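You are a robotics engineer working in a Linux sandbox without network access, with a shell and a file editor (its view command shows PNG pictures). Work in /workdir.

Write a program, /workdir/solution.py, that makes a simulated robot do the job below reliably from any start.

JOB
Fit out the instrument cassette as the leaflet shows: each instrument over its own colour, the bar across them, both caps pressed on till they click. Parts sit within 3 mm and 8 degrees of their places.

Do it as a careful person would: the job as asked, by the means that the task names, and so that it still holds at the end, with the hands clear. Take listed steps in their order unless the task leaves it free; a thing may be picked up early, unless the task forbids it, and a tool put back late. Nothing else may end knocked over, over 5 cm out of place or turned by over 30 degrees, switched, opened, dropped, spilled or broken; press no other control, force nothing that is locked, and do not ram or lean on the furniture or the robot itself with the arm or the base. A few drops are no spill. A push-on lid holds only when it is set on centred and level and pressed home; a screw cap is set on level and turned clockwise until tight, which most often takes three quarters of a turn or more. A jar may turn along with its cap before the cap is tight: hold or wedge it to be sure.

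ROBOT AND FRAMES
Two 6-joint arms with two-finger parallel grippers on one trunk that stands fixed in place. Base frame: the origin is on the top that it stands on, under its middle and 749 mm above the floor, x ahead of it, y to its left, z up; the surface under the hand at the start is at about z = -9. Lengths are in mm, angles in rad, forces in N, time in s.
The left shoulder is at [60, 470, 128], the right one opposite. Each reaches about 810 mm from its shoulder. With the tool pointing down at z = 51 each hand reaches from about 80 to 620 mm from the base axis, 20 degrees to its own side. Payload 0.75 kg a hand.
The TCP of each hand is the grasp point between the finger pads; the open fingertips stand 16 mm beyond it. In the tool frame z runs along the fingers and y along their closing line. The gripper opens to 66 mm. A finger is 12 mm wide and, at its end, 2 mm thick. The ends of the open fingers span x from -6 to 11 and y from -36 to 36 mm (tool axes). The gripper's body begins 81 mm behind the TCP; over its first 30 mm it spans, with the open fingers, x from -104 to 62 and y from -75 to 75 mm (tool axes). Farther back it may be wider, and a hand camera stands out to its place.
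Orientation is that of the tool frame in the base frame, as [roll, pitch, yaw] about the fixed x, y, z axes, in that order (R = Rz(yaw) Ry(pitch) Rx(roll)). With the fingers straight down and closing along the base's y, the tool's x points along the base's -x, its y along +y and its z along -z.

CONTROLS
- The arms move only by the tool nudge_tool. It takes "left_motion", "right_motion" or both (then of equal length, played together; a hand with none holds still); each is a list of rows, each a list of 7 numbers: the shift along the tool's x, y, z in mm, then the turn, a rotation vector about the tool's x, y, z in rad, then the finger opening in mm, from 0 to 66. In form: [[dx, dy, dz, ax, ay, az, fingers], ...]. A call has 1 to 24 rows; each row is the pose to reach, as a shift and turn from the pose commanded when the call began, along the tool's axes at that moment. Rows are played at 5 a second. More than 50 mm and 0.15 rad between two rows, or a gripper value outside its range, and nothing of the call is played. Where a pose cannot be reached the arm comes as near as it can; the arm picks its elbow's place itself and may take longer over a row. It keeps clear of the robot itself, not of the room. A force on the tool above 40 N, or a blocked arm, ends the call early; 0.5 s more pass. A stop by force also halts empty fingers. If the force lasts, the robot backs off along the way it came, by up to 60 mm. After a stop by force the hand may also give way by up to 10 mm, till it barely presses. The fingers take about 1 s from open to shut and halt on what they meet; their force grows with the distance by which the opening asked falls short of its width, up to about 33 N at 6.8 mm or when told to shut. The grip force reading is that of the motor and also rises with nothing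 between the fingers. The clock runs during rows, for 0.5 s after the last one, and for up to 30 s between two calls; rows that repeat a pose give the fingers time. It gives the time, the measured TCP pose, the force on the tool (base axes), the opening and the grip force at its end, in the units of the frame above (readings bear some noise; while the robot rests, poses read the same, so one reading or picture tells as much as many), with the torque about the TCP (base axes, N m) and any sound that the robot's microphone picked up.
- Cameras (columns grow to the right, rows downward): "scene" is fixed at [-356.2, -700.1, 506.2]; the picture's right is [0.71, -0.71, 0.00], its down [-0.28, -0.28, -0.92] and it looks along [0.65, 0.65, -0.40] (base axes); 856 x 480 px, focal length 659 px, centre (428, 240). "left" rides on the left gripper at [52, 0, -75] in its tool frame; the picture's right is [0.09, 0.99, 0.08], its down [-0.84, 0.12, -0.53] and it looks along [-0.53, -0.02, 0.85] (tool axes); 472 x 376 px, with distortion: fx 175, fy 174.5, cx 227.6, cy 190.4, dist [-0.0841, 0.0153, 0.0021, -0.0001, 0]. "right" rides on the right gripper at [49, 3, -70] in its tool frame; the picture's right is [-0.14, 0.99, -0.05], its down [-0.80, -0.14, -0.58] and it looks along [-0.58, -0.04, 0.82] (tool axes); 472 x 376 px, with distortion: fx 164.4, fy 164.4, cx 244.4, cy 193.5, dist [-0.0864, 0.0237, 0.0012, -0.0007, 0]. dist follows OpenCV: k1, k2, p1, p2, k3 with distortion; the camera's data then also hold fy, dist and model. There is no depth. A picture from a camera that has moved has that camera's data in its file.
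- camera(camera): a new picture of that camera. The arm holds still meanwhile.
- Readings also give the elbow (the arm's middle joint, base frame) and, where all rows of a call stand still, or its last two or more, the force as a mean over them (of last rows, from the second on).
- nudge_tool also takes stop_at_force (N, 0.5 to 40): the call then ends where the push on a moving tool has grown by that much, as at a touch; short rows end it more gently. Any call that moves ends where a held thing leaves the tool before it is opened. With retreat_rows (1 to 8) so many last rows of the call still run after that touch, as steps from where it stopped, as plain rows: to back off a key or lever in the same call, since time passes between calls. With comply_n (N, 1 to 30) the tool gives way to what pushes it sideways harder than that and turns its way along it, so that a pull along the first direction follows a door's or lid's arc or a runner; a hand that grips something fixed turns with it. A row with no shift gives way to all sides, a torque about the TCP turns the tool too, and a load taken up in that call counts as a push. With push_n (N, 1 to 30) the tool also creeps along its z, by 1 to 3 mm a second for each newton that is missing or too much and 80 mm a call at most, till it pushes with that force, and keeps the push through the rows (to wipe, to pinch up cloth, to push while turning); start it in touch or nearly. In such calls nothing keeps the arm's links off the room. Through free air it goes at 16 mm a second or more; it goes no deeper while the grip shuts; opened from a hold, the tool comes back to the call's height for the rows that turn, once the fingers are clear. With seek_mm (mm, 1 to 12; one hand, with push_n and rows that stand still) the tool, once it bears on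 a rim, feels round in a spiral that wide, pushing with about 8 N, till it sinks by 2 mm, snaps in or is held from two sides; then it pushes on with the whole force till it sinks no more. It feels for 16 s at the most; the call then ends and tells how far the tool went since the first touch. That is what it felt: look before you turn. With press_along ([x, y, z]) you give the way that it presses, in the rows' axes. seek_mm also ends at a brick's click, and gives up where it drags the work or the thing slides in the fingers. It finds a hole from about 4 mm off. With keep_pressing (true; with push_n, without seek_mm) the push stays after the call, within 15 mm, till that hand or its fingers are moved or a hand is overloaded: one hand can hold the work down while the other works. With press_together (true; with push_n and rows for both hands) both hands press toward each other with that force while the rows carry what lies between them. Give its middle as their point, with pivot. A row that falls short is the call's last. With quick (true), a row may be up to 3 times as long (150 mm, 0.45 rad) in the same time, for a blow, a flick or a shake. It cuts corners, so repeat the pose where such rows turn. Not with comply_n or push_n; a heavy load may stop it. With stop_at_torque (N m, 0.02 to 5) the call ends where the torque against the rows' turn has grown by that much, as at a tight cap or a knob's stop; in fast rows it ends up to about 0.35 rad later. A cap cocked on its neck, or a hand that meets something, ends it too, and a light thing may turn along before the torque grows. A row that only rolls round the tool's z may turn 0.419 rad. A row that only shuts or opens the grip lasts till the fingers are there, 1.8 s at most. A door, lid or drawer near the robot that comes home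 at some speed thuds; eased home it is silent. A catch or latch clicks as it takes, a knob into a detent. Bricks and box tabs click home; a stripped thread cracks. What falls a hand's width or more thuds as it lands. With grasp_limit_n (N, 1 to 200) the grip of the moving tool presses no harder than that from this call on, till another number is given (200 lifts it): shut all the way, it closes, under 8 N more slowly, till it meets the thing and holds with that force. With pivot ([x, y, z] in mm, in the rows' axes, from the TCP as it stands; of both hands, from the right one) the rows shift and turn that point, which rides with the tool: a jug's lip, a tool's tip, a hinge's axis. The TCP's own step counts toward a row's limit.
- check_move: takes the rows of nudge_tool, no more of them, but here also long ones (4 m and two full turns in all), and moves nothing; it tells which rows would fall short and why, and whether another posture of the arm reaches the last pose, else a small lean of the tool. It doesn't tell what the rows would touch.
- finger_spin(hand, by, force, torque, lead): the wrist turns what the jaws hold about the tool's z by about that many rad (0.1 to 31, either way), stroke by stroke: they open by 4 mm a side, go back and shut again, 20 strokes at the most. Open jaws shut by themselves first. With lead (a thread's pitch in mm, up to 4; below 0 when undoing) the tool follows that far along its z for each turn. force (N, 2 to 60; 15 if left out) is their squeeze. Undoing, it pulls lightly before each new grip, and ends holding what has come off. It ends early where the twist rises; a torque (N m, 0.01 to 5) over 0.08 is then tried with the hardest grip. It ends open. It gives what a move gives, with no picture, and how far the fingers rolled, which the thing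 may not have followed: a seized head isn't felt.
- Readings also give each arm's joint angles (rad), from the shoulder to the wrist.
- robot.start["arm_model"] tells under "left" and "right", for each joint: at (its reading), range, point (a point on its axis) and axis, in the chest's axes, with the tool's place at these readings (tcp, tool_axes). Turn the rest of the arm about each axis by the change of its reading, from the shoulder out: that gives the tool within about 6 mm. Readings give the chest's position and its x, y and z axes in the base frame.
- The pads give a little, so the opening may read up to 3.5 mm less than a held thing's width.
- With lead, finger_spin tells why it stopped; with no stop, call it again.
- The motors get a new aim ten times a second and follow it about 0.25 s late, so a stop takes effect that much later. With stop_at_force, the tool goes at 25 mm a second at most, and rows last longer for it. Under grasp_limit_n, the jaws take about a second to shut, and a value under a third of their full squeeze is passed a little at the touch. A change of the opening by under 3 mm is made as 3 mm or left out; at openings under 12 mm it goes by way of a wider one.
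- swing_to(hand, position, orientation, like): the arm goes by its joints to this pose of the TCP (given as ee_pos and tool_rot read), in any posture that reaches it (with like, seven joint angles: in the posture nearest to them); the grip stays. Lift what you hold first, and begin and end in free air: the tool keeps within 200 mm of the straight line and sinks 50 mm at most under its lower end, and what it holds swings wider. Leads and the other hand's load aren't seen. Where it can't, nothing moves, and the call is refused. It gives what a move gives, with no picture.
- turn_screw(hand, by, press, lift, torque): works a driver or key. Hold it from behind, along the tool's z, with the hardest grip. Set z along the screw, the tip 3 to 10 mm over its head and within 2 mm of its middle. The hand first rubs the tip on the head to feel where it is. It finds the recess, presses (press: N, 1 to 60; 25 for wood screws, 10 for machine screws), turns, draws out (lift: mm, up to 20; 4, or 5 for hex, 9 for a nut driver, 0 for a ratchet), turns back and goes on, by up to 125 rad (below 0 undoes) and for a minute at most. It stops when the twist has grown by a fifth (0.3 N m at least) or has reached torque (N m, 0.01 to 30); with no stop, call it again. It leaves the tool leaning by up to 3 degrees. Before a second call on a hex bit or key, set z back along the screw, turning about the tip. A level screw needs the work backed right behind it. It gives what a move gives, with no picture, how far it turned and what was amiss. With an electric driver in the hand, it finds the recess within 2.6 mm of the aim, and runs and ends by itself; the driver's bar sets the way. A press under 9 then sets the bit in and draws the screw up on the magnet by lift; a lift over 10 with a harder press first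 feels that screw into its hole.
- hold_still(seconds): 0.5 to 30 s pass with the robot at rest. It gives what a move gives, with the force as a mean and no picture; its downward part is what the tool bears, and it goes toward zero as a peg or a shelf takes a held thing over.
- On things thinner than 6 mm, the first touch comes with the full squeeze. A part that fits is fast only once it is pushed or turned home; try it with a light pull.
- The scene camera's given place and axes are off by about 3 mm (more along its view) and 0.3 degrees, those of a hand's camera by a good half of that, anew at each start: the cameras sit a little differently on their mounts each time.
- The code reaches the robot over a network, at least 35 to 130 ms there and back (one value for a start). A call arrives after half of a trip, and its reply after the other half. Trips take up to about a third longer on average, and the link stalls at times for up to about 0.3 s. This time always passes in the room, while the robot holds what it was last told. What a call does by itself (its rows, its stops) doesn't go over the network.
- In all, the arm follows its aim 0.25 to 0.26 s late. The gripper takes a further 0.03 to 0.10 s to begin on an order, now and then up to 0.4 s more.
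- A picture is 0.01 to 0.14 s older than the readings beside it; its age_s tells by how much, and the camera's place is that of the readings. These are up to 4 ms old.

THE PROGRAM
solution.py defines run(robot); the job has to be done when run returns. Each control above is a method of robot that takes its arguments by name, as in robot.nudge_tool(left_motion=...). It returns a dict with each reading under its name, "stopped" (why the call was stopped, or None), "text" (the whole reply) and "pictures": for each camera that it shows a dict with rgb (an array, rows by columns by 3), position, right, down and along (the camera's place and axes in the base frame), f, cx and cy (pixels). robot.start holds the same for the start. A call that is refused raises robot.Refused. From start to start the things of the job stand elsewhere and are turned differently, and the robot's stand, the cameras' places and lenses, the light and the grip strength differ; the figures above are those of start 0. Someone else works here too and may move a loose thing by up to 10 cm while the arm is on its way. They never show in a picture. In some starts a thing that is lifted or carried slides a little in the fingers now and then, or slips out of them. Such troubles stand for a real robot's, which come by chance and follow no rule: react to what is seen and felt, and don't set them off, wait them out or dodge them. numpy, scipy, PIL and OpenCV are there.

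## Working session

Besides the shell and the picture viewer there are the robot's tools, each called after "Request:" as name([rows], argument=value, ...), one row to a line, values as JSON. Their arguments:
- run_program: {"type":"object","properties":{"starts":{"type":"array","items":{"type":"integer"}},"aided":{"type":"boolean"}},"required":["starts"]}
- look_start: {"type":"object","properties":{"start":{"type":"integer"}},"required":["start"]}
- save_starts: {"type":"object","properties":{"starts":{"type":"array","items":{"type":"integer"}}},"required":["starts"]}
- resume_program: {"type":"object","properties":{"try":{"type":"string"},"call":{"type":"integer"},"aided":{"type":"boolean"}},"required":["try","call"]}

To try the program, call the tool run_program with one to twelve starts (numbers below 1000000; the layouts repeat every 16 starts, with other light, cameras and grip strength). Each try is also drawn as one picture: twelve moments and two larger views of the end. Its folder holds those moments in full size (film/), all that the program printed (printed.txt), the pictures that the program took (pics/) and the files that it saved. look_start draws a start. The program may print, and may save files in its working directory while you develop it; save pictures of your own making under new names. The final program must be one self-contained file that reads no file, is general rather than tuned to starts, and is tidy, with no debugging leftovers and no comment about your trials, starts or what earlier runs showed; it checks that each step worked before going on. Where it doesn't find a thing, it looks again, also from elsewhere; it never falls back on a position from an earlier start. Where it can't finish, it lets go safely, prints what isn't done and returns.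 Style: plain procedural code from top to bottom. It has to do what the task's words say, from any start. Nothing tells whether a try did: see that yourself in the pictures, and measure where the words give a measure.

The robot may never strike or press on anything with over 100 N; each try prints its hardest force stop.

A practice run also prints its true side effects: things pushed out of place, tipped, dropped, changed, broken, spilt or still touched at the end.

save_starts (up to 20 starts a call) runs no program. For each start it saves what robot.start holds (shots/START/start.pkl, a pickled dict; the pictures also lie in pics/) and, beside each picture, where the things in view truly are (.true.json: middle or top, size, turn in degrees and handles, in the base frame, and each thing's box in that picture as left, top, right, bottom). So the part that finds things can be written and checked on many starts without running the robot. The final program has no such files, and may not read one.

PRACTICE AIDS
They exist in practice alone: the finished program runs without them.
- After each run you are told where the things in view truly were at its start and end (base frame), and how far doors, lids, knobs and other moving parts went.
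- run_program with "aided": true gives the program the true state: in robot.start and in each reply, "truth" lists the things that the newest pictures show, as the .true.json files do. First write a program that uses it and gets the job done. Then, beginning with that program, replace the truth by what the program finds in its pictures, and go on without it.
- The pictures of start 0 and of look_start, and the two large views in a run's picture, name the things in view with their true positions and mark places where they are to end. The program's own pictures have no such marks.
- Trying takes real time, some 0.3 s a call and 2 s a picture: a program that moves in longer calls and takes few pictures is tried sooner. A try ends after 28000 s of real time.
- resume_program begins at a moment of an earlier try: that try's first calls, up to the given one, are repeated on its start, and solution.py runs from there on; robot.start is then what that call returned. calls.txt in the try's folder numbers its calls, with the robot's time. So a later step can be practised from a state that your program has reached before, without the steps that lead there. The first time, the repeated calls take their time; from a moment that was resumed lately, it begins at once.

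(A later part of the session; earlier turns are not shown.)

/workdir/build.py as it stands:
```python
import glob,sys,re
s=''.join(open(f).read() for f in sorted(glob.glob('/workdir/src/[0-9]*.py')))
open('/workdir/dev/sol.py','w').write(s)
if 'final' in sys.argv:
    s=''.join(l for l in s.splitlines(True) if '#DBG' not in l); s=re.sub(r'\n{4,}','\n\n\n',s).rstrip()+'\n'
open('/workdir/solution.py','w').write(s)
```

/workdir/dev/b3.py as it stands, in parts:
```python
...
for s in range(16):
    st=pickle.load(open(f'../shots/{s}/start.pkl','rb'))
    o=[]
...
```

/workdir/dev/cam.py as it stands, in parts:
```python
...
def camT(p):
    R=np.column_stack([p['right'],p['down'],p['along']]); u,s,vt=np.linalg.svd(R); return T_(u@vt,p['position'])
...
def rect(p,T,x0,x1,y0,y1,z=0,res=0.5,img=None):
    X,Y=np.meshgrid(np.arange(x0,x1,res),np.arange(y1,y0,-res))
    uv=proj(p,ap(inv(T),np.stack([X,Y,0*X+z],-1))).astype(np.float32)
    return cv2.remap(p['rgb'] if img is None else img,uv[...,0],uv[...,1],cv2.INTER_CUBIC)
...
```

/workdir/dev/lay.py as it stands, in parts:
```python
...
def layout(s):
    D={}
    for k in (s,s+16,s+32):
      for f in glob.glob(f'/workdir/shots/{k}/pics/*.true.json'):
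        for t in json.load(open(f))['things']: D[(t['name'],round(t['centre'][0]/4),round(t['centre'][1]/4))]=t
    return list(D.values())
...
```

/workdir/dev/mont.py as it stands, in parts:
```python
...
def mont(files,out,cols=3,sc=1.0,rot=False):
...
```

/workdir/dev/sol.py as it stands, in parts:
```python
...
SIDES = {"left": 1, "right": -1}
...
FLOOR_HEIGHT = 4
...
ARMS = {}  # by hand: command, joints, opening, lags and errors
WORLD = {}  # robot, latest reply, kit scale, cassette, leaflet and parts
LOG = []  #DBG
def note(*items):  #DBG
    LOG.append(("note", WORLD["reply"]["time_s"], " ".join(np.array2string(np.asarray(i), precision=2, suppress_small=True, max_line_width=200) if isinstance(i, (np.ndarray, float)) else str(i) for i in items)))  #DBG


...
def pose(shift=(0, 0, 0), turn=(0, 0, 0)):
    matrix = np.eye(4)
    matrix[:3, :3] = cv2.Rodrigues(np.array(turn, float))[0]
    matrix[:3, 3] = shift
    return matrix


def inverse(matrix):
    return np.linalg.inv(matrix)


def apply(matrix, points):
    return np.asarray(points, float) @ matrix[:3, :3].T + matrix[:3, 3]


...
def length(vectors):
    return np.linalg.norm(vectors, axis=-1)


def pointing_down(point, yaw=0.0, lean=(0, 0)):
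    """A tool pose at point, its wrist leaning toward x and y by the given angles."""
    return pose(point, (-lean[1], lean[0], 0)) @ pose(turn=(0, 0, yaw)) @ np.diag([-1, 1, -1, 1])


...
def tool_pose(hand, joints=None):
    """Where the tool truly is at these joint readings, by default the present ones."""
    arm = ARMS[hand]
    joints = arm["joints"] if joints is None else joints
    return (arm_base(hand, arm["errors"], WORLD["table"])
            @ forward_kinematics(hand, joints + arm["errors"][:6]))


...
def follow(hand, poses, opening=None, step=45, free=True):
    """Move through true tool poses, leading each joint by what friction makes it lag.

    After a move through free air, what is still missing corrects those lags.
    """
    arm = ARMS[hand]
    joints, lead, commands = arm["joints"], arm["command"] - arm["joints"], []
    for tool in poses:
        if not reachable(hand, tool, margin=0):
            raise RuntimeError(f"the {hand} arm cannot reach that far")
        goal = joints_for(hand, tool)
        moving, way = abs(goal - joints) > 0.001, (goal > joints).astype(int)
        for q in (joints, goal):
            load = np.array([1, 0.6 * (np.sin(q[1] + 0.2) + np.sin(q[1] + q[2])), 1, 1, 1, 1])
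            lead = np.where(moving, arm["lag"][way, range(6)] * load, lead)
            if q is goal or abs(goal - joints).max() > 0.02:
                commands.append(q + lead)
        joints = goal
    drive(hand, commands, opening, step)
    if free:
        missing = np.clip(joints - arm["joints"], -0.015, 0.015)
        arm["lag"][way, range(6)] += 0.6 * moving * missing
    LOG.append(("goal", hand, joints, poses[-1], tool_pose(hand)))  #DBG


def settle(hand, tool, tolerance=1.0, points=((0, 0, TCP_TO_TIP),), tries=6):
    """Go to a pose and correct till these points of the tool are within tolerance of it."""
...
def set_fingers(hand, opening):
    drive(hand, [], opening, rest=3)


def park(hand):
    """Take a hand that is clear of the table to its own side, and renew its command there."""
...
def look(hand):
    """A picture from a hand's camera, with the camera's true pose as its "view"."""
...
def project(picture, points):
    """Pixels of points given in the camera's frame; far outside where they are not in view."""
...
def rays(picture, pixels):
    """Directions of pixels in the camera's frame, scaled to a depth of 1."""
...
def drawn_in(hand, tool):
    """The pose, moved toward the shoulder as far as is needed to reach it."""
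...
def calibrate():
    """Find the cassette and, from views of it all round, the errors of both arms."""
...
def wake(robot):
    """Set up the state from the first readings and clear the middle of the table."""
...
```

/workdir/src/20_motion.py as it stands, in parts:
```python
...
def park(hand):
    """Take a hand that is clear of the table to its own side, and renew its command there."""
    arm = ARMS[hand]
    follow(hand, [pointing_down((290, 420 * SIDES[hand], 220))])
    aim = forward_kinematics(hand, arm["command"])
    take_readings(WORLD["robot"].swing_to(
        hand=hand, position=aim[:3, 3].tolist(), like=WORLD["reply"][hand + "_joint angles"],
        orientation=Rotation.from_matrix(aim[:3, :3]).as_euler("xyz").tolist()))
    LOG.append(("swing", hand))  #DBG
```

View /workdir/runs/008_start2/film.png

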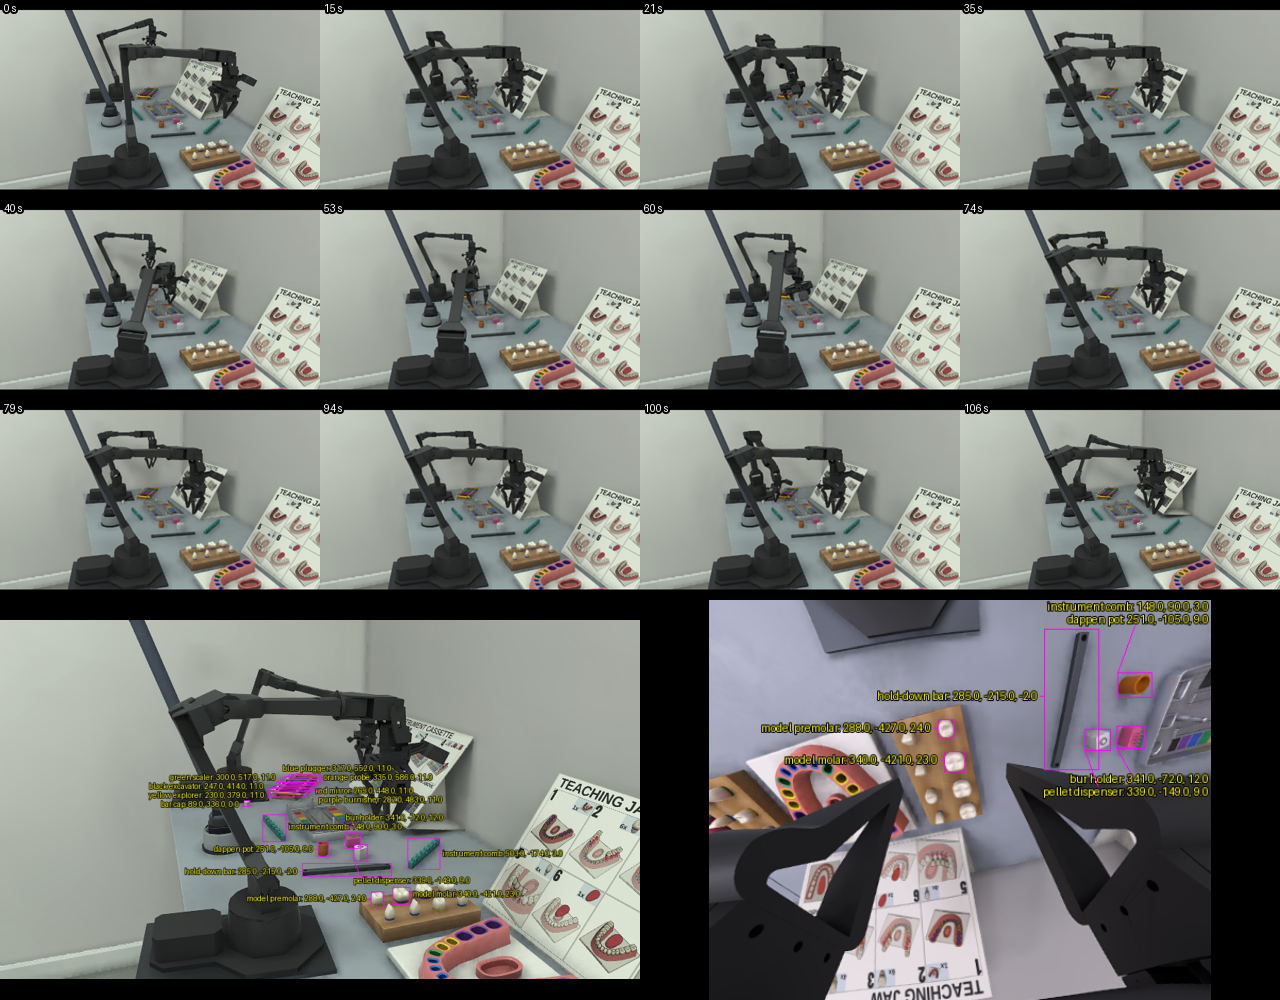

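```bash
cd /workdir/src && sed -i 's/    drive(hand, commands, opening, step)$/    far = abs(joints - arm["joints"]).max() > 0.1 or len(poses) > 1\n    drive(hand, commands, opening, step, rest=2 * far)/' 20_motion.py && cat > 50_obstacles.py <<'E'
# ---------------------------------------------------------------- obstacles

def stereo_points(first, second):
    """World points of the corners that two pictures from nearby places share."""
    greys = [cv2.cvtColor(picture["rgb"], cv2.COLOR_RGB2GRAY) for picture in (first, second)]
    corners = cv2.goodFeaturesToTrack(greys[0], 900, 0.01, 4)
    if corners is None:
        return np.zeros((0, 3))
    origin, ray = first["view"][:3, 3], rays(first, corners) @ first["view"][:3, :3].T
    guess = project(second, apply(inverse(second["view"]), origin + 330 * ray)).astype(np.float32)
    tracked, found, _ = cv2.calcOpticalFlowPyrLK(*greys, corners, guess[:, None].copy(), winSize=(11, 11),
                                                 maxLevel=2, flags=cv2.OPTFLOW_USE_INITIAL_FLOW)
    other = rays(second, tracked) @ second["view"][:3, :3].T
    across = np.cross(ray, other)
    depth = (np.cross(second["view"][:3, 3] - origin, other) * across).sum(1) / (length(across) ** 2 + 1e-12)
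    points = origin + ray * depth[:, None]
    miss = length(project(second, apply(inverse(second["view"]), points)) - tracked[:, 0])
    return points[(found[:, 0] > 0) & (miss < 0.6) & (depth > 140) & (depth < 600)]


def find_leaflets(points):
    """The leaning sheets among these points, each as the corners of a wedge that holds it."""
    points = points[(points[:, 2] > 45) & (points[:, 2] < 330) & (points[:, 0] > 380)]
    chance, wedges = np.random.default_rng(0), []
    while len(points) >= 25:
        terms, sheet = np.c_[np.ones(len(points)), points[:, 1:]], np.zeros(len(points), bool)
        for _ in range(400):
            three = chance.choice(len(points), 3, replace=False)
            plane = np.linalg.lstsq(terms[three], points[three, 0], rcond=None)[0]
            on = abs(terms @ plane - points[:, 0]) < 10
            ys = np.sort(points[on, 1])
            gaps = ys[:-1][np.diff(ys) > 70] + 1
            on &= np.searchsorted(gaps, points[:, 1]) == np.searchsorted(gaps, points[three[0], 1])
            if abs(plane[1]) < 0.8 and -0.1 < plane[2] < 1 and on.sum() > sheet.sum():
                sheet = on
        if sheet.sum() < 25:
            break
        plane = np.linalg.lstsq(terms[sheet], points[sheet, 0], rcond=None)[0]
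        ends = points[sheet, 1].min() - 25, points[sheet, 1].max() + 25
        wedges.append([(plane @ (1, y, z) + back, y, z) for y in ends for z in (0, 300) for back in (0, 300)])
        note("leaflet", sheet.sum(), len(points), plane, np.array(ends), points[sheet, 2].max())  #DBG
        points = points[(points[:, 1] < ends[0]) | (points[:, 1] > ends[1])]
    return wedges


def look_ahead(hand):
    """Stereo points of what stands behind the work area on this hand's side."""
    side, pictures = SIDES[hand], []
    for y in (260, 230):
        aim = pose((300, y * side, 190), (0, 0, -0.3 * side)) @ pointing_down((0, 0, 0), lean=(-1.05, 0))
        follow(hand, [aim])
        pictures.append(look(hand))
    park(hand)
    return stereo_points(*pictures)


E
cat > 90_run.py <<'E'
def touch(hand, x, y, floor, yaw=0):
    follow(hand, [pointing_down((x, y, 110), yaw)], opening=0)
    settle(hand, pointing_down((x, y, floor + 26), yaw), 1.5)
    f0 = None
    for z in np.arange(23, 4, -3.):
        follow(hand, [pointing_down((x, y, floor + z), yaw)], free=False)
        f = WORLD["reply"][hand + "_force"][2]; f0 = f if f0 is None else f0
        if f > max(f0, 5) + 7: break
    note("touch", hand, tool_pose(hand)[:3, 3] - (x, y, floor + 16), f0, f)
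    print(hand[0], int(x), round(tool_pose(hand)[2, 3] - floor - 16, 1), end='; ')
    LOG.append(("touch", hand, floor, look(hand)["joints"]))
    follow(hand, [pointing_down((x, y, 50), yaw), pointing_down((x, y, 130), yaw)], opening=0)


def work(robot):
    wake(robot)
    calibrate()
    print(LOG[-4][2])
    pts = np.vstack([look_ahead(h) for h in SIDES])
    wedges = find_leaflets(pts); LOG.append(("leaf", pts, wedges))
    for hand, side in SIDES.items():
        note("survey")
        for x, y, yaw in ((250, 500 if side > 0 else 350, -2.7 if side > 0 else 3.0), (200, 200, 3.1), (310, 150, 0), (420, 300, 0), (450, 480 if side > 0 else 380, 0), (300, 480 if side > 0 else 330, 0)):
            follow(hand, [drawn_in(hand, pointing_down((x, y * side, 240), -yaw * side))]); look(hand)
        things = {(t["name"], round(t["centre"][0] / 9)): t for e in LOG if e[0] == "pic" for t in e[2] or []}.values()
        def room(x, y):
            return min(length(np.maximum(abs(apply(inverse(pose(t["centre"], (0, 0, np.radians(t["yaw"])))), (x, y, 0))[:2]) - np.array(t["size"][:2]) / 2, 0)) for t in things)
        for x0, y0 in ((180, 260), (370, 530 if side > 0 else 300)):
            c = [(x0 + a, (y0 + b) * side) for a in range(-40, 41, 10) for b in range(-50, 51, 10)]
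            x, y = max(c, key=lambda p: room(*p))
            if room(x, y) > 35: touch(hand, x, y, 0)
        follow(hand, [pointing_down((300, 250 * side, 150))])
        p = apply(WORLD["cassette"], (-60, 0, 0) if side > 0 else (114 * WORLD["scale"], -56 * WORLD["scale"], 0))
        print('floor', end=' '); touch(hand, p[0], p[1], FLOOR_HEIGHT)
        park(hand); set_fingers(hand, 66)
    if abs(WORLD["cassette"][0, 3] - 374) < 12 and WORLD["cassette"][1, 3] < 30:
        note("fingers")
        follow("left", [pointing_down((250, 60, 140), 0)], opening=20)
        follow("right", [pose((250, -25, 200), (0, 0, np.pi / 2)) @ pointing_down((0, 0, 0), lean=(-1.35, 0))])
        for yaw in (0, -0.8, -np.pi / 2, -np.pi):
            follow("left", [pointing_down((250, 60, 140), yaw)], opening=20); look("right"); LOG.append(("other", tool_pose("left")))


def run(robot):
    t0 = time.process_time()  #DBG
    try:  #DBG
        work(robot)
    except Exception:  #DBG
        print(traceback.format_exc()[-300:])  #DBG
    note("cpu", time.process_time() - t0)  #DBG
    pickle.dump(LOG, open("log.pkl", "wb"))  #DBG
    open("notes.txt", "w").write("".join("%.0f %s\n" % e[1:] for e in LOG if e[0] == "note"))  #DBG
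E
cd .. && python3 build.py && cd dev && cat > lg.py <<'E'
import pickle,time,glob,sys,numpy as np,cv2
sys.path.insert(0,'/workdir/dev')
import sol
from sol import *
from mont import mont
np.set_printoptions(precision=2,suppress=True,linewidth=170)
def show(ims,cols=2,sc=1.0,f='a'): mont([np.ascontiguousarray(i[...,::-1]) for i in ims],f'/workdir/v/{f}.png',cols,sc)
def load(run,s=None):
    d=glob.glob('/workdir/runs/%03d_start%s'%(run,'*' if s is None else s))[0]
    L=pickle.load(open(d+'/log.pkl','rb')); LOG.clear()
    for e in L:
        if e[0]=='cal': WORLD.update(e[2],reply={'time_s':0}); ARMS.update(e[3])
    return L,[dict(e[1],truth=e[2]) for e in L if e[0]=='pic']
def notes():
    for e in LOG:
        if e[0]=='note': print(e[2])
    LOG.clear()
E
python3 - <<'E'
from lg import *
for s in(4,5):
    L,P=load(8,s); i=[k for k,e in enumerate(L) if e[0]=='note' and e[2]=='leaflet'][0]; a,b=[e[1] for e in L[i:] if e[0]=='pic'][:2]
    pts=stereo_points(a,b); print(len(pts)); find_leaflets(pts); notes()
E
```

```text
232
leaflet 40 63 [485.65  -0.06   0.58] [-155.05  274.44] 266.58
231
leaflet 88 90 [483.11   0.06   0.57] [-100.76  315.2 ] 242.66
```

Request:
run_program(starts=[0,2,4,7], aided=true)

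```text
start 0: the program ran to its end; ended at 82 s after 47 calls; force stops 0; side effects: none; picture: runs/009_start0/film.png
truly, at the start (base frame, mm): instrument comb middle [418.0, -399.0, 1.0], turned 33.0 degrees; instrument comb middle [184.0, -121.0, 1.0], turned -99.0 degrees; red mirror middle [300.0, 365.0, 10.0], turned -86.0 degrees; orange probe middle [295.0, 444.0, 10.0], turned -86.0 degrees; yellow explorer middle [313.0, 203.0, 10.0], turned 94.0 degrees; green scaler middle [298.0, 404.0, 10.0], turned -86.0 degrees; blue plugger middle [303.0, 324.0, 10.0], turned -86.0 degrees; purple burnisher middle [309.0, 243.0, 10.0], turned 94.0 degrees; black excavator middle [307.0, 283.0, 10.0], turned -86.0 degrees; dappen pot middle [387.0, -271.0, 8.0], turned 80.0 degrees; bur holder middle [343.0, -212.0, 12.0], turned -45.0 degrees; pellet dispenser middle [420.0, -224.0, 8.0], turned -36.0 degrees; hold-down bar middle [258.0, -298.0, -3.0], turned -6.0 degrees; bar cap middle [559.0, 464.0, -1.0], turned -169.0 degrees; bar cap middle [464.0, 255.0, -1.0], turned 51.0 degrees; instrument cassette middle [374.0, 22.0, 15.0], turned -91.0 degrees
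truly, at the end (base frame, mm): instrument comb middle [418.0, -399.0, 1.0], turned 33.0 degrees; instrument comb middle [184.0, -121.0, 1.0], turned -99.0 degrees; red mirror middle [300.0, 365.0, 10.0], turned -86.0 degrees; orange probe middle [295.0, 444.0, 10.0], turned -86.0 degrees; yellow explorer middle [313.0, 203.0, 10.0], turned 94.0 degrees; green scaler middle [298.0, 404.0, 10.0], turned -86.0 degrees; blue plugger middle [303.0, 324.0, 10.0], turned -86.0 degrees; purple burnisher middle [309.0, 243.0, 10.0], turned 94.0 degrees; black excavator middle [307.0, 283.0, 10.0], turned -86.0 degrees; dappen pot middle [387.0, -271.0, 8.0], turned 80.0 degrees; bur holder middle [343.0, -212.0, 12.0], turned -45.0 degrees; hold-down bar middle [258.0, -298.0, -3.0], turned -6.0 degrees; bar cap middle [559.0, 464.0, -1.0], turned -169.0 degrees; bar cap middle [464.0, 255.0, -1.0], turned 51.0 degrees; instrument rest middle [303.0, 324.0, 3.0], turned -86.0 degrees; model molar middle [265.0, -518.0, 20.0], turned -96.0 degrees
misfits [1.02 0.78 0.93 0.75 0.99 0.6  0.74 0.78 1.29 1.24 0.9  0.84 1.21 0.28 0.56 1.36 0.54 1.16] [374.69  22.16   4.  ] -91.45
^^^^^^^^^^^^^^^^^^^^^^^^^^^^^^^^^^^^
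  File "solution.py", line 186, in drive
    raise RuntimeError(f"the {hand} arm stopped: {stop}")
RuntimeError: the left arm stopped: stopped in row 10 (left hand): the arm was blocked (upper arm on something outside); the commanded pose is now the measured one

start 2: the program ran to its end; ended at 188 s after 122 calls; force stops 0; side effects: none; picture: runs/009_start2/film.png
truly, at the start (base frame, mm): instrument comb middle [148.0, 90.0, 3.0], turned -80.0 degrees; instrument comb middle [503.0, -174.0, 3.0], turned -137.0 degrees; red mirror middle [265.0, 448.0, 11.0], turned -117.0 degrees; orange probe middle [335.0, 586.0, 11.0], turned -117.0 degrees; yellow explorer middle [230.0, 379.0, 11.0], turned 63.0 degrees; green scaler middle [300.0, 517.0, 11.0], turned -116.0 degrees; blue plugger middle [317.0, 552.0, 11.0], turned -117.0 degrees; purple burnisher middle [282.0, 483.0, 11.0], turned -117.0 degrees; black excavator middle [247.0, 414.0, 11.0], turned -117.0 degrees; dappen pot middle [251.0, -105.0, 9.0], turned -64.0 degrees; bur holder middle [341.0, -72.0, 12.0], turned 3.0 degrees; pellet dispenser middle [339.0, -149.0, 9.0], turned 19.0 degrees; hold-down bar middle [285.0, -215.0, -2.0], turned -3.0 degrees; bar cap middle [89.0, 336.0, 0.0], turned 89.0 degrees; model premolar middle [398.0, -472.0, 24.0], turned -84.0 degrees; model incisor middle [346.0, -478.0, 25.0], turned -84.0 degrees
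truly, at the end (base frame, mm): instrument comb middle [148.0, 90.0, 3.0], turned -80.0 degrees; instrument comb middle [503.0, -174.0, 3.0], turned -137.0 degrees; red mirror middle [265.0, 448.0, 11.0], turned -117.0 degrees; orange probe middle [335.0, 586.0, 11.0], turned -117.0 degrees; yellow explorer middle [230.0, 379.0, 11.0], turned 63.0 degrees; green scaler middle [300.0, 517.0, 11.0], turned -116.0 degrees; blue plugger middle [317.0, 552.0, 11.0], turned -117.0 degrees; purple burnisher middle [282.0, 483.0, 11.0], turned -117.0 degrees; black excavator middle [247.0, 414.0, 11.0], turned -117.0 degrees; dappen pot middle [251.0, -105.0, 9.0], turned -64.0 degrees; bur holder middle [341.0, -72.0, 12.0], turned 3.0 degrees; pellet dispenser middle [339.0, -149.0, 9.0], turned 19.0 degrees; hold-down bar middle [285.0, -215.0, -2.0], turned -3.0 degrees; model premolar middle [288.0, -427.0, 24.0], turned -84.0 degrees; instrument rest middle [282.0, 483.0, 4.0], turned -117.0 degrees; model molar middle [340.0, -421.0, 23.0], turned -84.0 degrees
misfits [0.68 1.76 0.58 0.72 0.59 0.56 0.48 1.45 1.55 1.83 0.51 0.44 1.06 0.89 0.6  1.33 0.81 0.75] [304.49 114.19   4.  ] -84.1
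l 170 0.2; l 410 -0.3; floor l 298 -0.0;  File "solution.py", line 208, in follow
    drive(hand, commands, opening, step, rest=2 * far)
    ~~~~~^^^^^^^^^^^^^^^^^^^^^^^^^^^^^^^^^^^^^^^^^^^^^
  File "solution.py", line 186, in drive
    raise RuntimeError(f"the {hand} arm stopped: {stop}")
RuntimeError: the right arm stopped: out of reach

start 4: the program ran to its end; ended at 82 s after 47 calls; force stops 0; side effects: none; picture: runs/009_start4/film.png
truly, at the start (base frame, mm): instrument comb middle [472.0, 12.0, 9.0], turned 89.0 degrees; instrument comb middle [133.0, -9.0, 9.0], turned 93.0 degrees; red mirror middle [278.0, 406.0, 18.0], turned -109.0 degrees; orange probe middle [252.0, 329.0, 18.0], turned -109.0 degrees; yellow explorer middle [239.0, 290.0, 18.0], turned 71.0 degrees; green scaler middle [292.0, 444.0, 18.0], turned -109.0 degrees; blue plugger middle [319.0, 520.0, 18.0], turned -109.0 degrees; purple burnisher middle [266.0, 366.0, 18.0], turned -109.0 degrees; black excavator middle [305.0, 482.0, 18.0], turned -109.0 degrees; dappen pot middle [297.0, -167.0, 15.0], turned 92.0 degrees; bur holder middle [524.0, -360.0, 19.0], turned 105.0 degrees; pellet dispenser middle [353.0, -372.0, 15.0], turned -91.0 degrees; hold-down bar middle [362.0, -236.0, 5.0], turned 29.0 degrees; bar cap middle [521.0, 540.0, 6.0], turned 24.0 degrees; bar cap middle [402.0, 309.0, 6.0], turned 106.0 degrees; instrument cassette middle [350.0, 64.0, 22.0], turned -89.0 degrees
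truly, at the end (base frame, mm): instrument comb middle [472.0, 12.0, 9.0], turned 89.0 degrees; instrument comb middle [133.0, -9.0, 9.0], turned 93.0 degrees; red mirror middle [278.0, 406.0, 18.0], turned -109.0 degrees; orange probe middle [252.0, 329.0, 18.0], turned -109.0 degrees; yellow explorer middle [239.0, 290.0, 18.0], turned 71.0 degrees; green scaler middle [292.0, 444.0, 18.0], turned -109.0 degrees; blue plugger middle [319.0, 520.0, 18.0], turned -109.0 degrees; purple burnisher middle [266.0, 366.0, 18.0], turned -109.0 degrees; black excavator middle [305.0, 482.0, 18.0], turned -109.0 degrees; dappen pot middle [297.0, -167.0, 15.0], turned 92.0 degrees; bur holder middle [524.0, -360.0, 19.0], turned 105.0 degrees; pellet dispenser middle [353.0, -372.0, 15.0], turned -91.0 degrees; hold-down bar middle [362.0, -236.0, 5.0], turned 29.0 degrees; bar cap middle [521.0, 540.0, 6.0], turned 24.0 degrees; bar cap middle [402.0, 309.0, 6.0], turned 106.0 degrees; model premolar middle [274.0, -473.0, 31.0], turned -89.0 degrees
misfits [1.27 1.11 1.23 1.11 0.79 0.61 0.82 0.55 2.04 1.58 1.19 1.04 0.63 0.94 0.81 0.8  0.93 1.87] [352.27  62.85   4.  ] -89.24
^^^^^^^^^^^^^^^^^^^^^^^^^^^^^^^^^^^^
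  File "solution.py", line 186, in drive
    raise RuntimeError(f"the {hand} arm stopped: {stop}")
RuntimeError: the left arm stopped: stopped in row 12 (left hand): the arm was blocked (upper arm on something outside); the commanded pose is now the measured one

start 7: the program ran to its end; ended at 231 s after 157 calls; force stops 0; side effects: none; picture: runs/009_start7/film.png
truly, at the start (base frame, mm): instrument comb middle [339.0, -92.0, 9.0], turned 3.0 degrees; instrument comb middle [413.0, -164.0, 9.0], turned 2.0 degrees; red mirror middle [261.0, 366.0, 18.0], turned -92.0 degrees; orange probe middle [267.0, 531.0, 18.0], turned -92.0 degrees; yellow explorer middle [263.0, 448.0, 18.0], turned 88.0 degrees; green scaler middle [257.0, 282.0, 18.0], turned 88.0 degrees; blue plugger middle [265.0, 490.0, 18.0], turned -92.0 degrees; purple burnisher middle [258.0, 324.0, 18.0], turned -92.0 degrees; black excavator middle [262.0, 407.0, 18.0], turned -92.0 degrees; dappen pot middle [496.0, -95.0, 15.0], turned -9.0 degrees; bur holder middle [440.0, -265.0, 19.0], turned 157.0 degrees; pellet dispenser middle [231.0, 20.0, 15.0], turned -48.0 degrees; hold-down bar middle [289.0, -197.0, 4.0], turned 1.0 degrees; bar cap middle [428.0, 589.0, 6.0], turned 76.0 degrees; bar cap middle [497.0, 158.0, 6.0], turned 57.0 degrees; instrument cassette middle [379.0, 99.0, 22.0], turned -89.0 degrees
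truly, at the end (base frame, mm): instrument comb middle [339.0, -92.0, 9.0], turned 3.0 degrees; instrument comb middle [413.0, -164.0, 9.0], turned 2.0 degrees; red mirror middle [261.0, 366.0, 18.0], turned -92.0 degrees; orange probe middle [267.0, 531.0, 18.0], turned -92.0 degrees; yellow explorer middle [263.0, 448.0, 18.0], turned 88.0 degrees; green scaler middle [257.0, 282.0, 18.0], turned 88.0 degrees; blue plugger middle [265.0, 490.0, 18.0], turned -92.0 degrees; purple burnisher middle [258.0, 324.0, 18.0], turned -92.0 degrees; black excavator middle [262.0, 407.0, 18.0], turned -92.0 degrees; dappen pot middle [496.0, -95.0, 15.0], turned -9.0 degrees; bur holder middle [440.0, -265.0, 19.0], turned 157.0 degrees; pellet dispenser middle [231.0, 20.0, 15.0], turned -48.0 degrees; hold-down bar middle [289.0, -197.0, 4.0], turned 1.0 degrees; bar cap middle [497.0, 158.0, 6.0], turned 57.0 degrees; model premolar middle [332.0, -470.0, 30.0], turned -57.0 degrees; model molar middle [377.0, -441.0, 29.0], turned -57.0 degrees
misfits [0.79 0.74 0.69 1.68 1.32 0.53 1.41 0.97 2.54 2.42 1.05 0.85 0.79 1.28 0.6  0.71 1.   3.08] [374.13  98.35   4.  ] -88.97
l 140 -0.0; l 410 0.6; floor l 373 -0.2; r 140 -1.3; r 330 -0.5; floor r 318 -0.1;
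```

```bash
cd /workdir/dev && python3 - <<'E'
from lg import *
for s in(0,4,2,7):
    L,P=load(9,s); M=[e for e in L if e[0]=='move']
    if s!=7:
      for e in M[-3:]: print(s,e[1],e[2],e[3],e[4][e[1]+'_ee_pos'],e[4][e[1]+'_elbow'],e[4][e[1]+'_force'],[v for k,v in e[4].items() if 'reach' in k])
    print([e[2] for e in L if e[0]=='note' and e[2][:4] in('leaf','sett')])
    print('min q1',min(e[3][1] for e in M))
E
grep -n "" ../runs/009_start0/calls.txt | tail -4
```

```text
0 right [0.86 0.49 1.06 0.02 1.55 2.37] [0.86 0.52 1.09 0.02 1.53 2.37] [382.5, -86.5, 147.1] [191.0, -317.1, 357.9] [3.2, 4.3, -4.8] []
0 right [ 0.19 -0.42  2.02  0.04  1.52  0.2 ] [ 0.19 -0.4   2.02  0.03  1.53  0.19] [291.2, -418.6, 214.0] [-2.0, -482.1, 427.0] [11.1, 2.9, 5.0] []
0 left [-0.77 -0.48  2.37  0.75  1.   -1.21] [-0.77 -0.48  2.37  0.75  1.   -1.21] [328.0, 371.0, 174.9] [-1.0, 528.9, 421.9] [-2.7, 4.2, -5.4] []
[]
min q1 -0.4779756992629114
4 right [0.94 0.58 0.86 0.03 1.65 2.47] [0.94 0.62 0.89 0.03 1.64 2.47] [362.7, -45.1, 154.5] [191.9, -289.2, 336.1] [-2.5, -1.5, -8.0] []
4 right [ 0.2  -0.43  2.01  0.04  1.55  0.22] [ 0.2  -0.41  2.    0.04  1.56  0.23] [287.4, -415.4, 219.6] [-2.9, -483.0, 426.8] [10.3, 3.6, 4.6] []
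4 left [-0.87 -0.49  2.41  0.93  0.94 -1.25] [-0.87 -0.49  2.41  0.93  0.94 -1.25] [333.0, 346.5, 186.9] [3.0, 537.9, 420.8] [-1.8, 5.6, -7.1] []
[]
min q1 -0.4897779050861568
2 right [ 1.1  -0.29  2.67  0.01  0.72  1.09] [ 1.11 -0.29  2.67  0.    0.73  1.1 ] [142.0, -303.2, 16.7] [47.1, -497.0, 431.9] [1.3, 0.8, 8.1] []
2 right [ 1.1  -0.28  2.68  0.01  0.71  1.09] [ 1.11 -0.29  2.67  0.    0.72  1.1 ] [141.7, -303.3, 15.6] [47.0, -495.9, 431.9] [1.5, 1.7, 7.3] []
2 right [ 1.11 -0.29  2.67  0.01  0.72  1.1 ] [ 1.11 -0.29  2.67  0.01  0.72  1.1 ] [142.0, -303.7, 15.5] [47.0, -495.9, 431.9] [-2.2, -0.2, 5.1] ["row 2 (row 2: the arm would meet the robot's body; short by 4.0 mm and 0.0 rad)"]
['leaflet 265 443 [462.47  -0.12   0.6 ] [-84.57 397.3 ] 266.67', 'leaflet 89 137 [469.77  -0.09   0.6 ] [-687.72 -405.9 ] 193.6', 'settle 3 [-0.12 -0.37  0.86]', 'settle 1 [-0.19  0.3  -0.42]', 'settle 1 [ 0.   -0.61 -0.43]', 'settle 1 [-0.11  0.79  0.7 ]']
min q1 -0.5547967621402641
['leaflet 129 260 [512.14  -0.04   0.6 ] [-136.53  329.76] 264.2', 'leaflet 52 76 [506.36  -0.06   0.54] [-630.29 -441.83] 238.64', 'settle 3 [-0.38 -1.18  0.04]', 'settle 4 [ 0.81 -0.89  0.21]', 'settle 1 [ 1.07 -0.48  1.42]', 'settle 2 [-1.34  0.56  0.09]', 'settle 2 [-0.67 -0.33 -2.02]', 'settle 3 [ 1.21 -0.83 -0.49]']
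min q1 -0.5519504252987583
44:44 75.5 s nudge_tool
45:45 78.8 s nudge_tool
46:46 79.6 s swing_to
47:47 82.3 s nudge_tool
```

View /workdir/runs/009_start0/film.png

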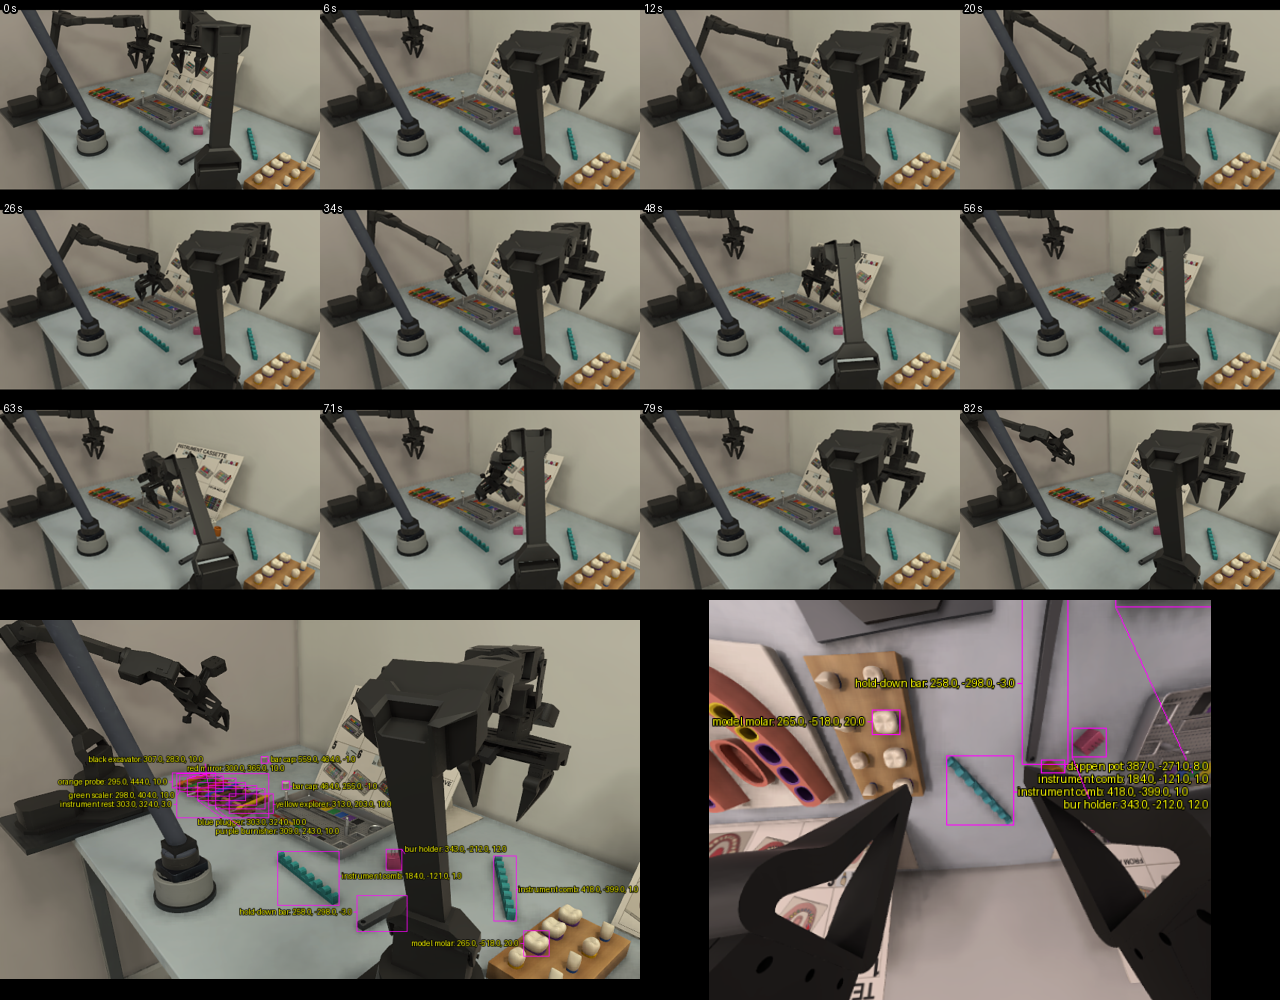

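```bash
cd /workdir/dev && rm ../v/a.png; python3 - <<'E'
from lay import *
ims=[]
for s in range(16):
    p=pickle.load(open(f'../shots/{s}/start.pkl','rb'))['pictures']['scene']; T=camT(p)
    im=np.ascontiguousarray(rect(p,T,0,900,350,850,-6,2.25)); im=np.clip(im*(170/np.median(im)),0,255).astype(np.uint8)
    f=lambda x,y:(int(x/2.25),int((850-y)/2.25))
    for y in(600,700,800): cv2.line(im,f(0,y),f(900,y),(255,0,0))
    for x in(600,700,800): cv2.line(im,f(x,350),f(x,850),(255,0,0))
    L=layout(s); 
    for t in L: cv2.circle(im,f(*t['centre'][:2]),3,(0,0,255))
    cv2.putText(im,'%d ymax %d xmax %d'%(s,max(t['centre'][1] for t in L),max(t['centre'][0] for t in L if 'leaf' not in t['name'])),(3,15),0,.5,(0,0,0)); ims.append(im)
show(ims,4)
E
```

```text
(no output)
```

View /workdir/v/a.png

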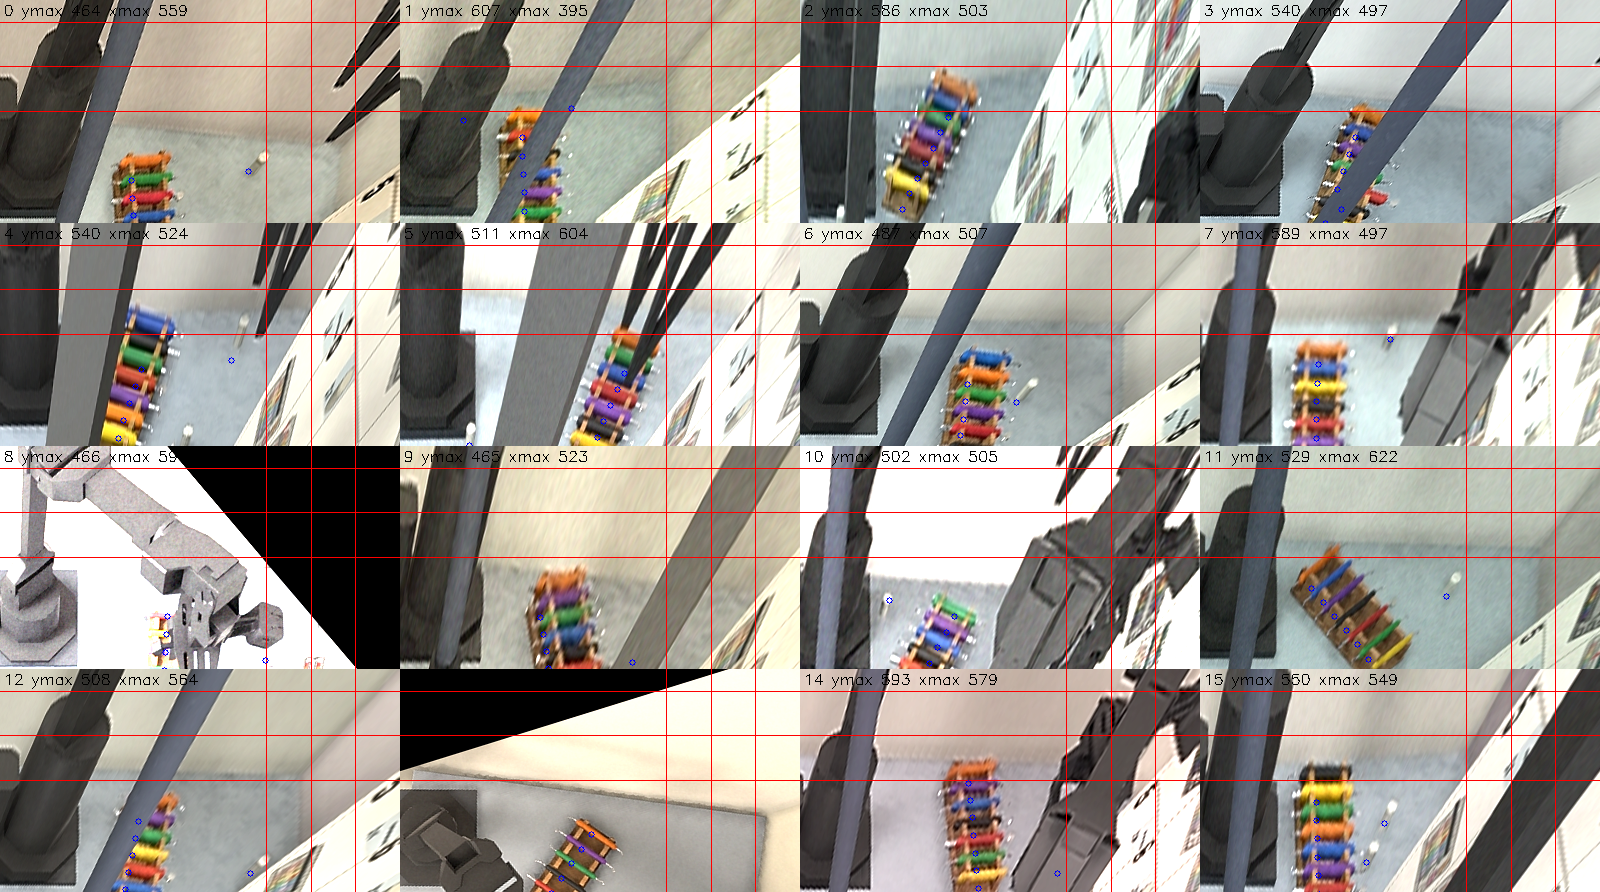

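```bash
cd /workdir/src && python3 - <<'E'
s=open('50_obstacles.py').read()
s=s.replace('''    for y in (260, 230):
        aim = pose((300, y * side, 190), (0, 0, -0.3 * side)) @ pointing_down((0, 0, 0), lean=(-1.05, 0))
        follow(hand, [aim])''','''    for y in (-25, -55):
        follow(hand, [pointing_down((360, y + 210 * side, 190), lean=(-1.05, 0))])''')
open('50_obstacles.py','w').write(s)
s=open('20_motion.py').read().replace('(290, 420 * SIDES[hand], 220)','(320, 370 * SIDES[hand], 210)')
open('20_motion.py','w').write(s)
s=open('90_run.py').read()
a=s.index('    for hand, side in SIDES.items():\n        note("survey")'); b=s.index('    if abs(WORLD["cassette"][0, 3] - 374)')
s=s[:a]+'''    for hand, side in SIDES.items():
        note("survey")
        for x, y, yaw in ((300, 400, -1.9 if side > 0 else 2.9), (220, 230, 3.3), (220, 130, 2.6), (320, 120, 0), (420, 270, 0), (440, 380, -0.5 * (side > 0))):
            follow(hand, [drawn_in(hand, pointing_down((x, y * side, 230), -yaw * side))]); look(hand)
        park(hand); look(hand)
'''+s[b:]
s=s.replace('''LOG.append(("other", tool_pose("left")))
''','''LOG.append(("other", tool_pose("left")))
        park("left"); park("right")
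        w = np.array(wedges[0]); a, b, c = w[0], w[2], w[4]
        n = np.cross(b - a, c - a); n /= -length(n) * np.sign(n[0])
        for dy, z in ((75, 60), (105, 45)):
            target = a + (b - a) * z / 300 + (c - a) * dy / length(c - a)
            R = pointing_down((0, 0, 0), 0, (-0.8, 0))
            T = pose(target + 112 * n - apply(R, ARMS["right"]["mount"][:3, 3])) @ R
            note("close", T[:3, 3], (apply(T, (0, 0, 16)) - target) @ n)
            follow("right", [pose((-60, 0, 40)) @ T, T]); look("right")
''')
open('90_run.py','w').write(s)
E
cd .. && python3 build.py
```

```text
(no output)
```

Request:
run_program(starts=[0], aided=true)

```text
start 0: the program ran to its end; ended at 147 s after 90 calls; force stops 0; side effects: none; picture: runs/010_start0/film.png
truly, at the start (base frame, mm): instrument comb middle [418.0, -399.0, 1.0], turned 33.0 degrees; instrument comb middle [184.0, -121.0, 1.0], turned -99.0 degrees; red mirror middle [300.0, 365.0, 10.0], turned -86.0 degrees; orange probe middle [295.0, 444.0, 10.0], turned -86.0 degrees; yellow explorer middle [313.0, 203.0, 10.0], turned 94.0 degrees; green scaler middle [298.0, 404.0, 10.0], turned -86.0 degrees; blue plugger middle [303.0, 324.0, 10.0], turned -86.0 degrees; purple burnisher middle [309.0, 243.0, 10.0], turned 94.0 degrees; black excavator middle [307.0, 283.0, 10.0], turned -86.0 degrees; dappen pot middle [387.0, -271.0, 8.0], turned 80.0 degrees; bur holder middle [343.0, -212.0, 12.0], turned -45.0 degrees; pellet dispenser middle [420.0, -224.0, 8.0], turned -36.0 degrees; hold-down bar middle [258.0, -298.0, -3.0], turned -6.0 degrees; bar cap middle [559.0, 464.0, -1.0], turned -169.0 degrees; bar cap middle [464.0, 255.0, -1.0], turned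 51.0 degrees; instrument cassette middle [374.0, 22.0, 15.0], turned -91.0 degrees
truly, at the end (base frame, mm): instrument comb middle [418.0, -399.0, 1.0], turned 33.0 degrees; instrument comb middle [184.0, -121.0, 1.0], turned -99.0 degrees; red mirror middle [300.0, 365.0, 10.0], turned -86.0 degrees; orange probe middle [295.0, 444.0, 10.0], turned -86.0 degrees; yellow explorer middle [313.0, 203.0, 10.0], turned 94.0 degrees; green scaler middle [298.0, 404.0, 10.0], turned -86.0 degrees; blue plugger middle [303.0, 324.0, 10.0], turned -86.0 degrees; purple burnisher middle [309.0, 243.0, 10.0], turned 94.0 degrees; black excavator middle [307.0, 283.0, 10.0], turned -86.0 degrees; dappen pot middle [387.0, -271.0, 8.0], turned 80.0 degrees; bur holder middle [343.0, -212.0, 12.0], turned -45.0 degrees; pellet dispenser middle [420.0, -224.0, 8.0], turned -36.0 degrees; hold-down bar middle [258.0, -298.0, -3.0], turned -6.0 degrees; bar cap middle [559.0, 464.0, -1.0], turned -169.0 degrees; bar cap middle [464.0, 255.0, -1.0], turned 51.0 degrees; instrument cassette middle [374.0, 22.0, 15.0], turned -91.0 degrees
misfits [0.86 0.58 1.09 1.33 0.59 0.59 0.84 0.9  0.96 0.98 0.89 0.52 1.23 0.49 0.46 0.74 1.06 1.61] [374.83  22.17   4.  ] -91.43
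_down((0, 0, 0), lean=(-1.35, 0))])
    ~~~~~~^^^^^^^^^^^^^^^^^^^^^^^^^^^^^^^^^^^^^^^^^^^^^^^^^^^^^^^^^^^^^^^^^^^^^^^^^^^^^^^^^^^^^^^^^^^^^^^^^
  File "solution.py", line 198, in follow
    raise RuntimeError(f"the {hand} arm cannot reach that far")
RuntimeError: the right arm cannot reach that far
```

```bash
cd /workdir/src && python3 - <<'E'
s=open('90_run.py').read()
a=s.index('    for hand, side in SIDES.items():\n        note("survey")'); b=s.index('    if abs(WORLD["cassette"][0, 3] - 374)')
open('/workdir/dev/survey_snip.txt','w').write(s[a:b])
s=s[:a]+s[b:]
a=s.index('        follow("left", [pointing_down((250, 60, 140), 0)], opening=20)'); b=s.index('        park("left"); park("right")')
s=s[:a]+'''        follow("left", [pointing_down((250, 130, 140), 0)], opening=20)
        R = pose(turn=(0, 0, np.pi / 2)) @ pointing_down((0, 0, 0), lean=(-0.95, 0))
        at = lambda y, z: pose((250, y, z) - apply(R, ARMS["right"]["mount"][:3, 3])) @ R
        follow("right", [at(-120, 290)])
        for yaw in (0, -np.pi / 2, -np.pi):
            follow("left", [pointing_down((250, 130, 140), yaw)], opening=20); look("right"); LOG.append(("other", tool_pose("left")))
        follow("left", [pose((250, 130, 140), (0, 0, -np.pi / 2)) @ pointing_down((0, 0, 0), 0, (-0.7, 0))], opening=20)
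        R = pose(turn=(0, 0, np.pi / 2)) @ pointing_down((0, 0, 0), lean=(-0.7, 0))
        follow("right", [at(20, 240)])
        for yaw in (0, np.pi / 2):
            follow("left", [pose((250, 130, 140), (0, 0, -np.pi / 2)) @ pointing_down((0, 0, 0), yaw, (-0.7, 0))], opening=20); look("right"); LOG.append(("other", tool_pose("left")))
        follow("right", [at(-120, 290)])
'''+s[b:]
open('90_run.py','w').write(s)
E
cd .. && python3 build.py
```

```text
(no output)
```

Request:
run_program(starts=[0], aided=true)

```text
start 0: the program ran to its end; ended at 136 s after 81 calls; force stops 0; side effects: none; picture: runs/011_start0/film.png
truly, at the start (base frame, mm): instrument comb middle [418.0, -399.0, 1.0], turned 33.0 degrees; instrument comb middle [184.0, -121.0, 1.0], turned -99.0 degrees; red mirror middle [300.0, 365.0, 10.0], turned -86.0 degrees; orange probe middle [295.0, 444.0, 10.0], turned -86.0 degrees; yellow explorer middle [313.0, 203.0, 10.0], turned 94.0 degrees; green scaler middle [298.0, 404.0, 10.0], turned -86.0 degrees; blue plugger middle [303.0, 324.0, 10.0], turned -86.0 degrees; purple burnisher middle [309.0, 243.0, 10.0], turned 94.0 degrees; black excavator middle [307.0, 283.0, 10.0], turned -86.0 degrees; dappen pot middle [387.0, -271.0, 8.0], turned 80.0 degrees; bur holder middle [343.0, -212.0, 12.0], turned -45.0 degrees; pellet dispenser middle [420.0, -224.0, 8.0], turned -36.0 degrees; hold-down bar middle [258.0, -298.0, -3.0], turned -6.0 degrees; bar cap middle [559.0, 464.0, -1.0], turned -169.0 degrees; bar cap middle [464.0, 255.0, -1.0], turned 51.0 degrees; instrument cassette middle [374.0, 22.0, 15.0], turned -91.0 degrees
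truly, at the end (base frame, mm): instrument comb middle [418.0, -399.0, 1.0], turned 33.0 degrees; instrument comb middle [184.0, -121.0, 1.0], turned -99.0 degrees; red mirror middle [300.0, 365.0, 10.0], turned -86.0 degrees; orange probe middle [295.0, 444.0, 10.0], turned -86.0 degrees; yellow explorer middle [313.0, 203.0, 10.0], turned 94.0 degrees; green scaler middle [298.0, 404.0, 10.0], turned -86.0 degrees; blue plugger middle [303.0, 324.0, 10.0], turned -86.0 degrees; purple burnisher middle [309.0, 243.0, 10.0], turned 94.0 degrees; black excavator middle [307.0, 283.0, 10.0], turned -86.0 degrees; bur holder middle [343.0, -212.0, 12.0], turned -45.0 degrees; hold-down bar middle [258.0, -298.0, -3.0], turned -6.0 degrees; bar cap middle [559.0, 464.0, -1.0], turned -169.0 degrees; bar cap middle [464.0, 255.0, -1.0], turned 51.0 degrees; cassette leaflet middle [594.0, -12.0, 122.0], turned -96.0 degrees; instrument rest middle [303.0, 324.0, 3.0], turned -86.0 degrees; instrument cassette middle [374.0, 22.0, 15.0], turned -91.0 degrees
misfits [0.76 0.49 0.75 1.29 0.54 0.47 0.79 0.75 1.08 0.7  0.59 0.65 0.83 0.51 0.33 0.52 1.07 1.51] [374.81  22.21   4.  ] -91.45
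```

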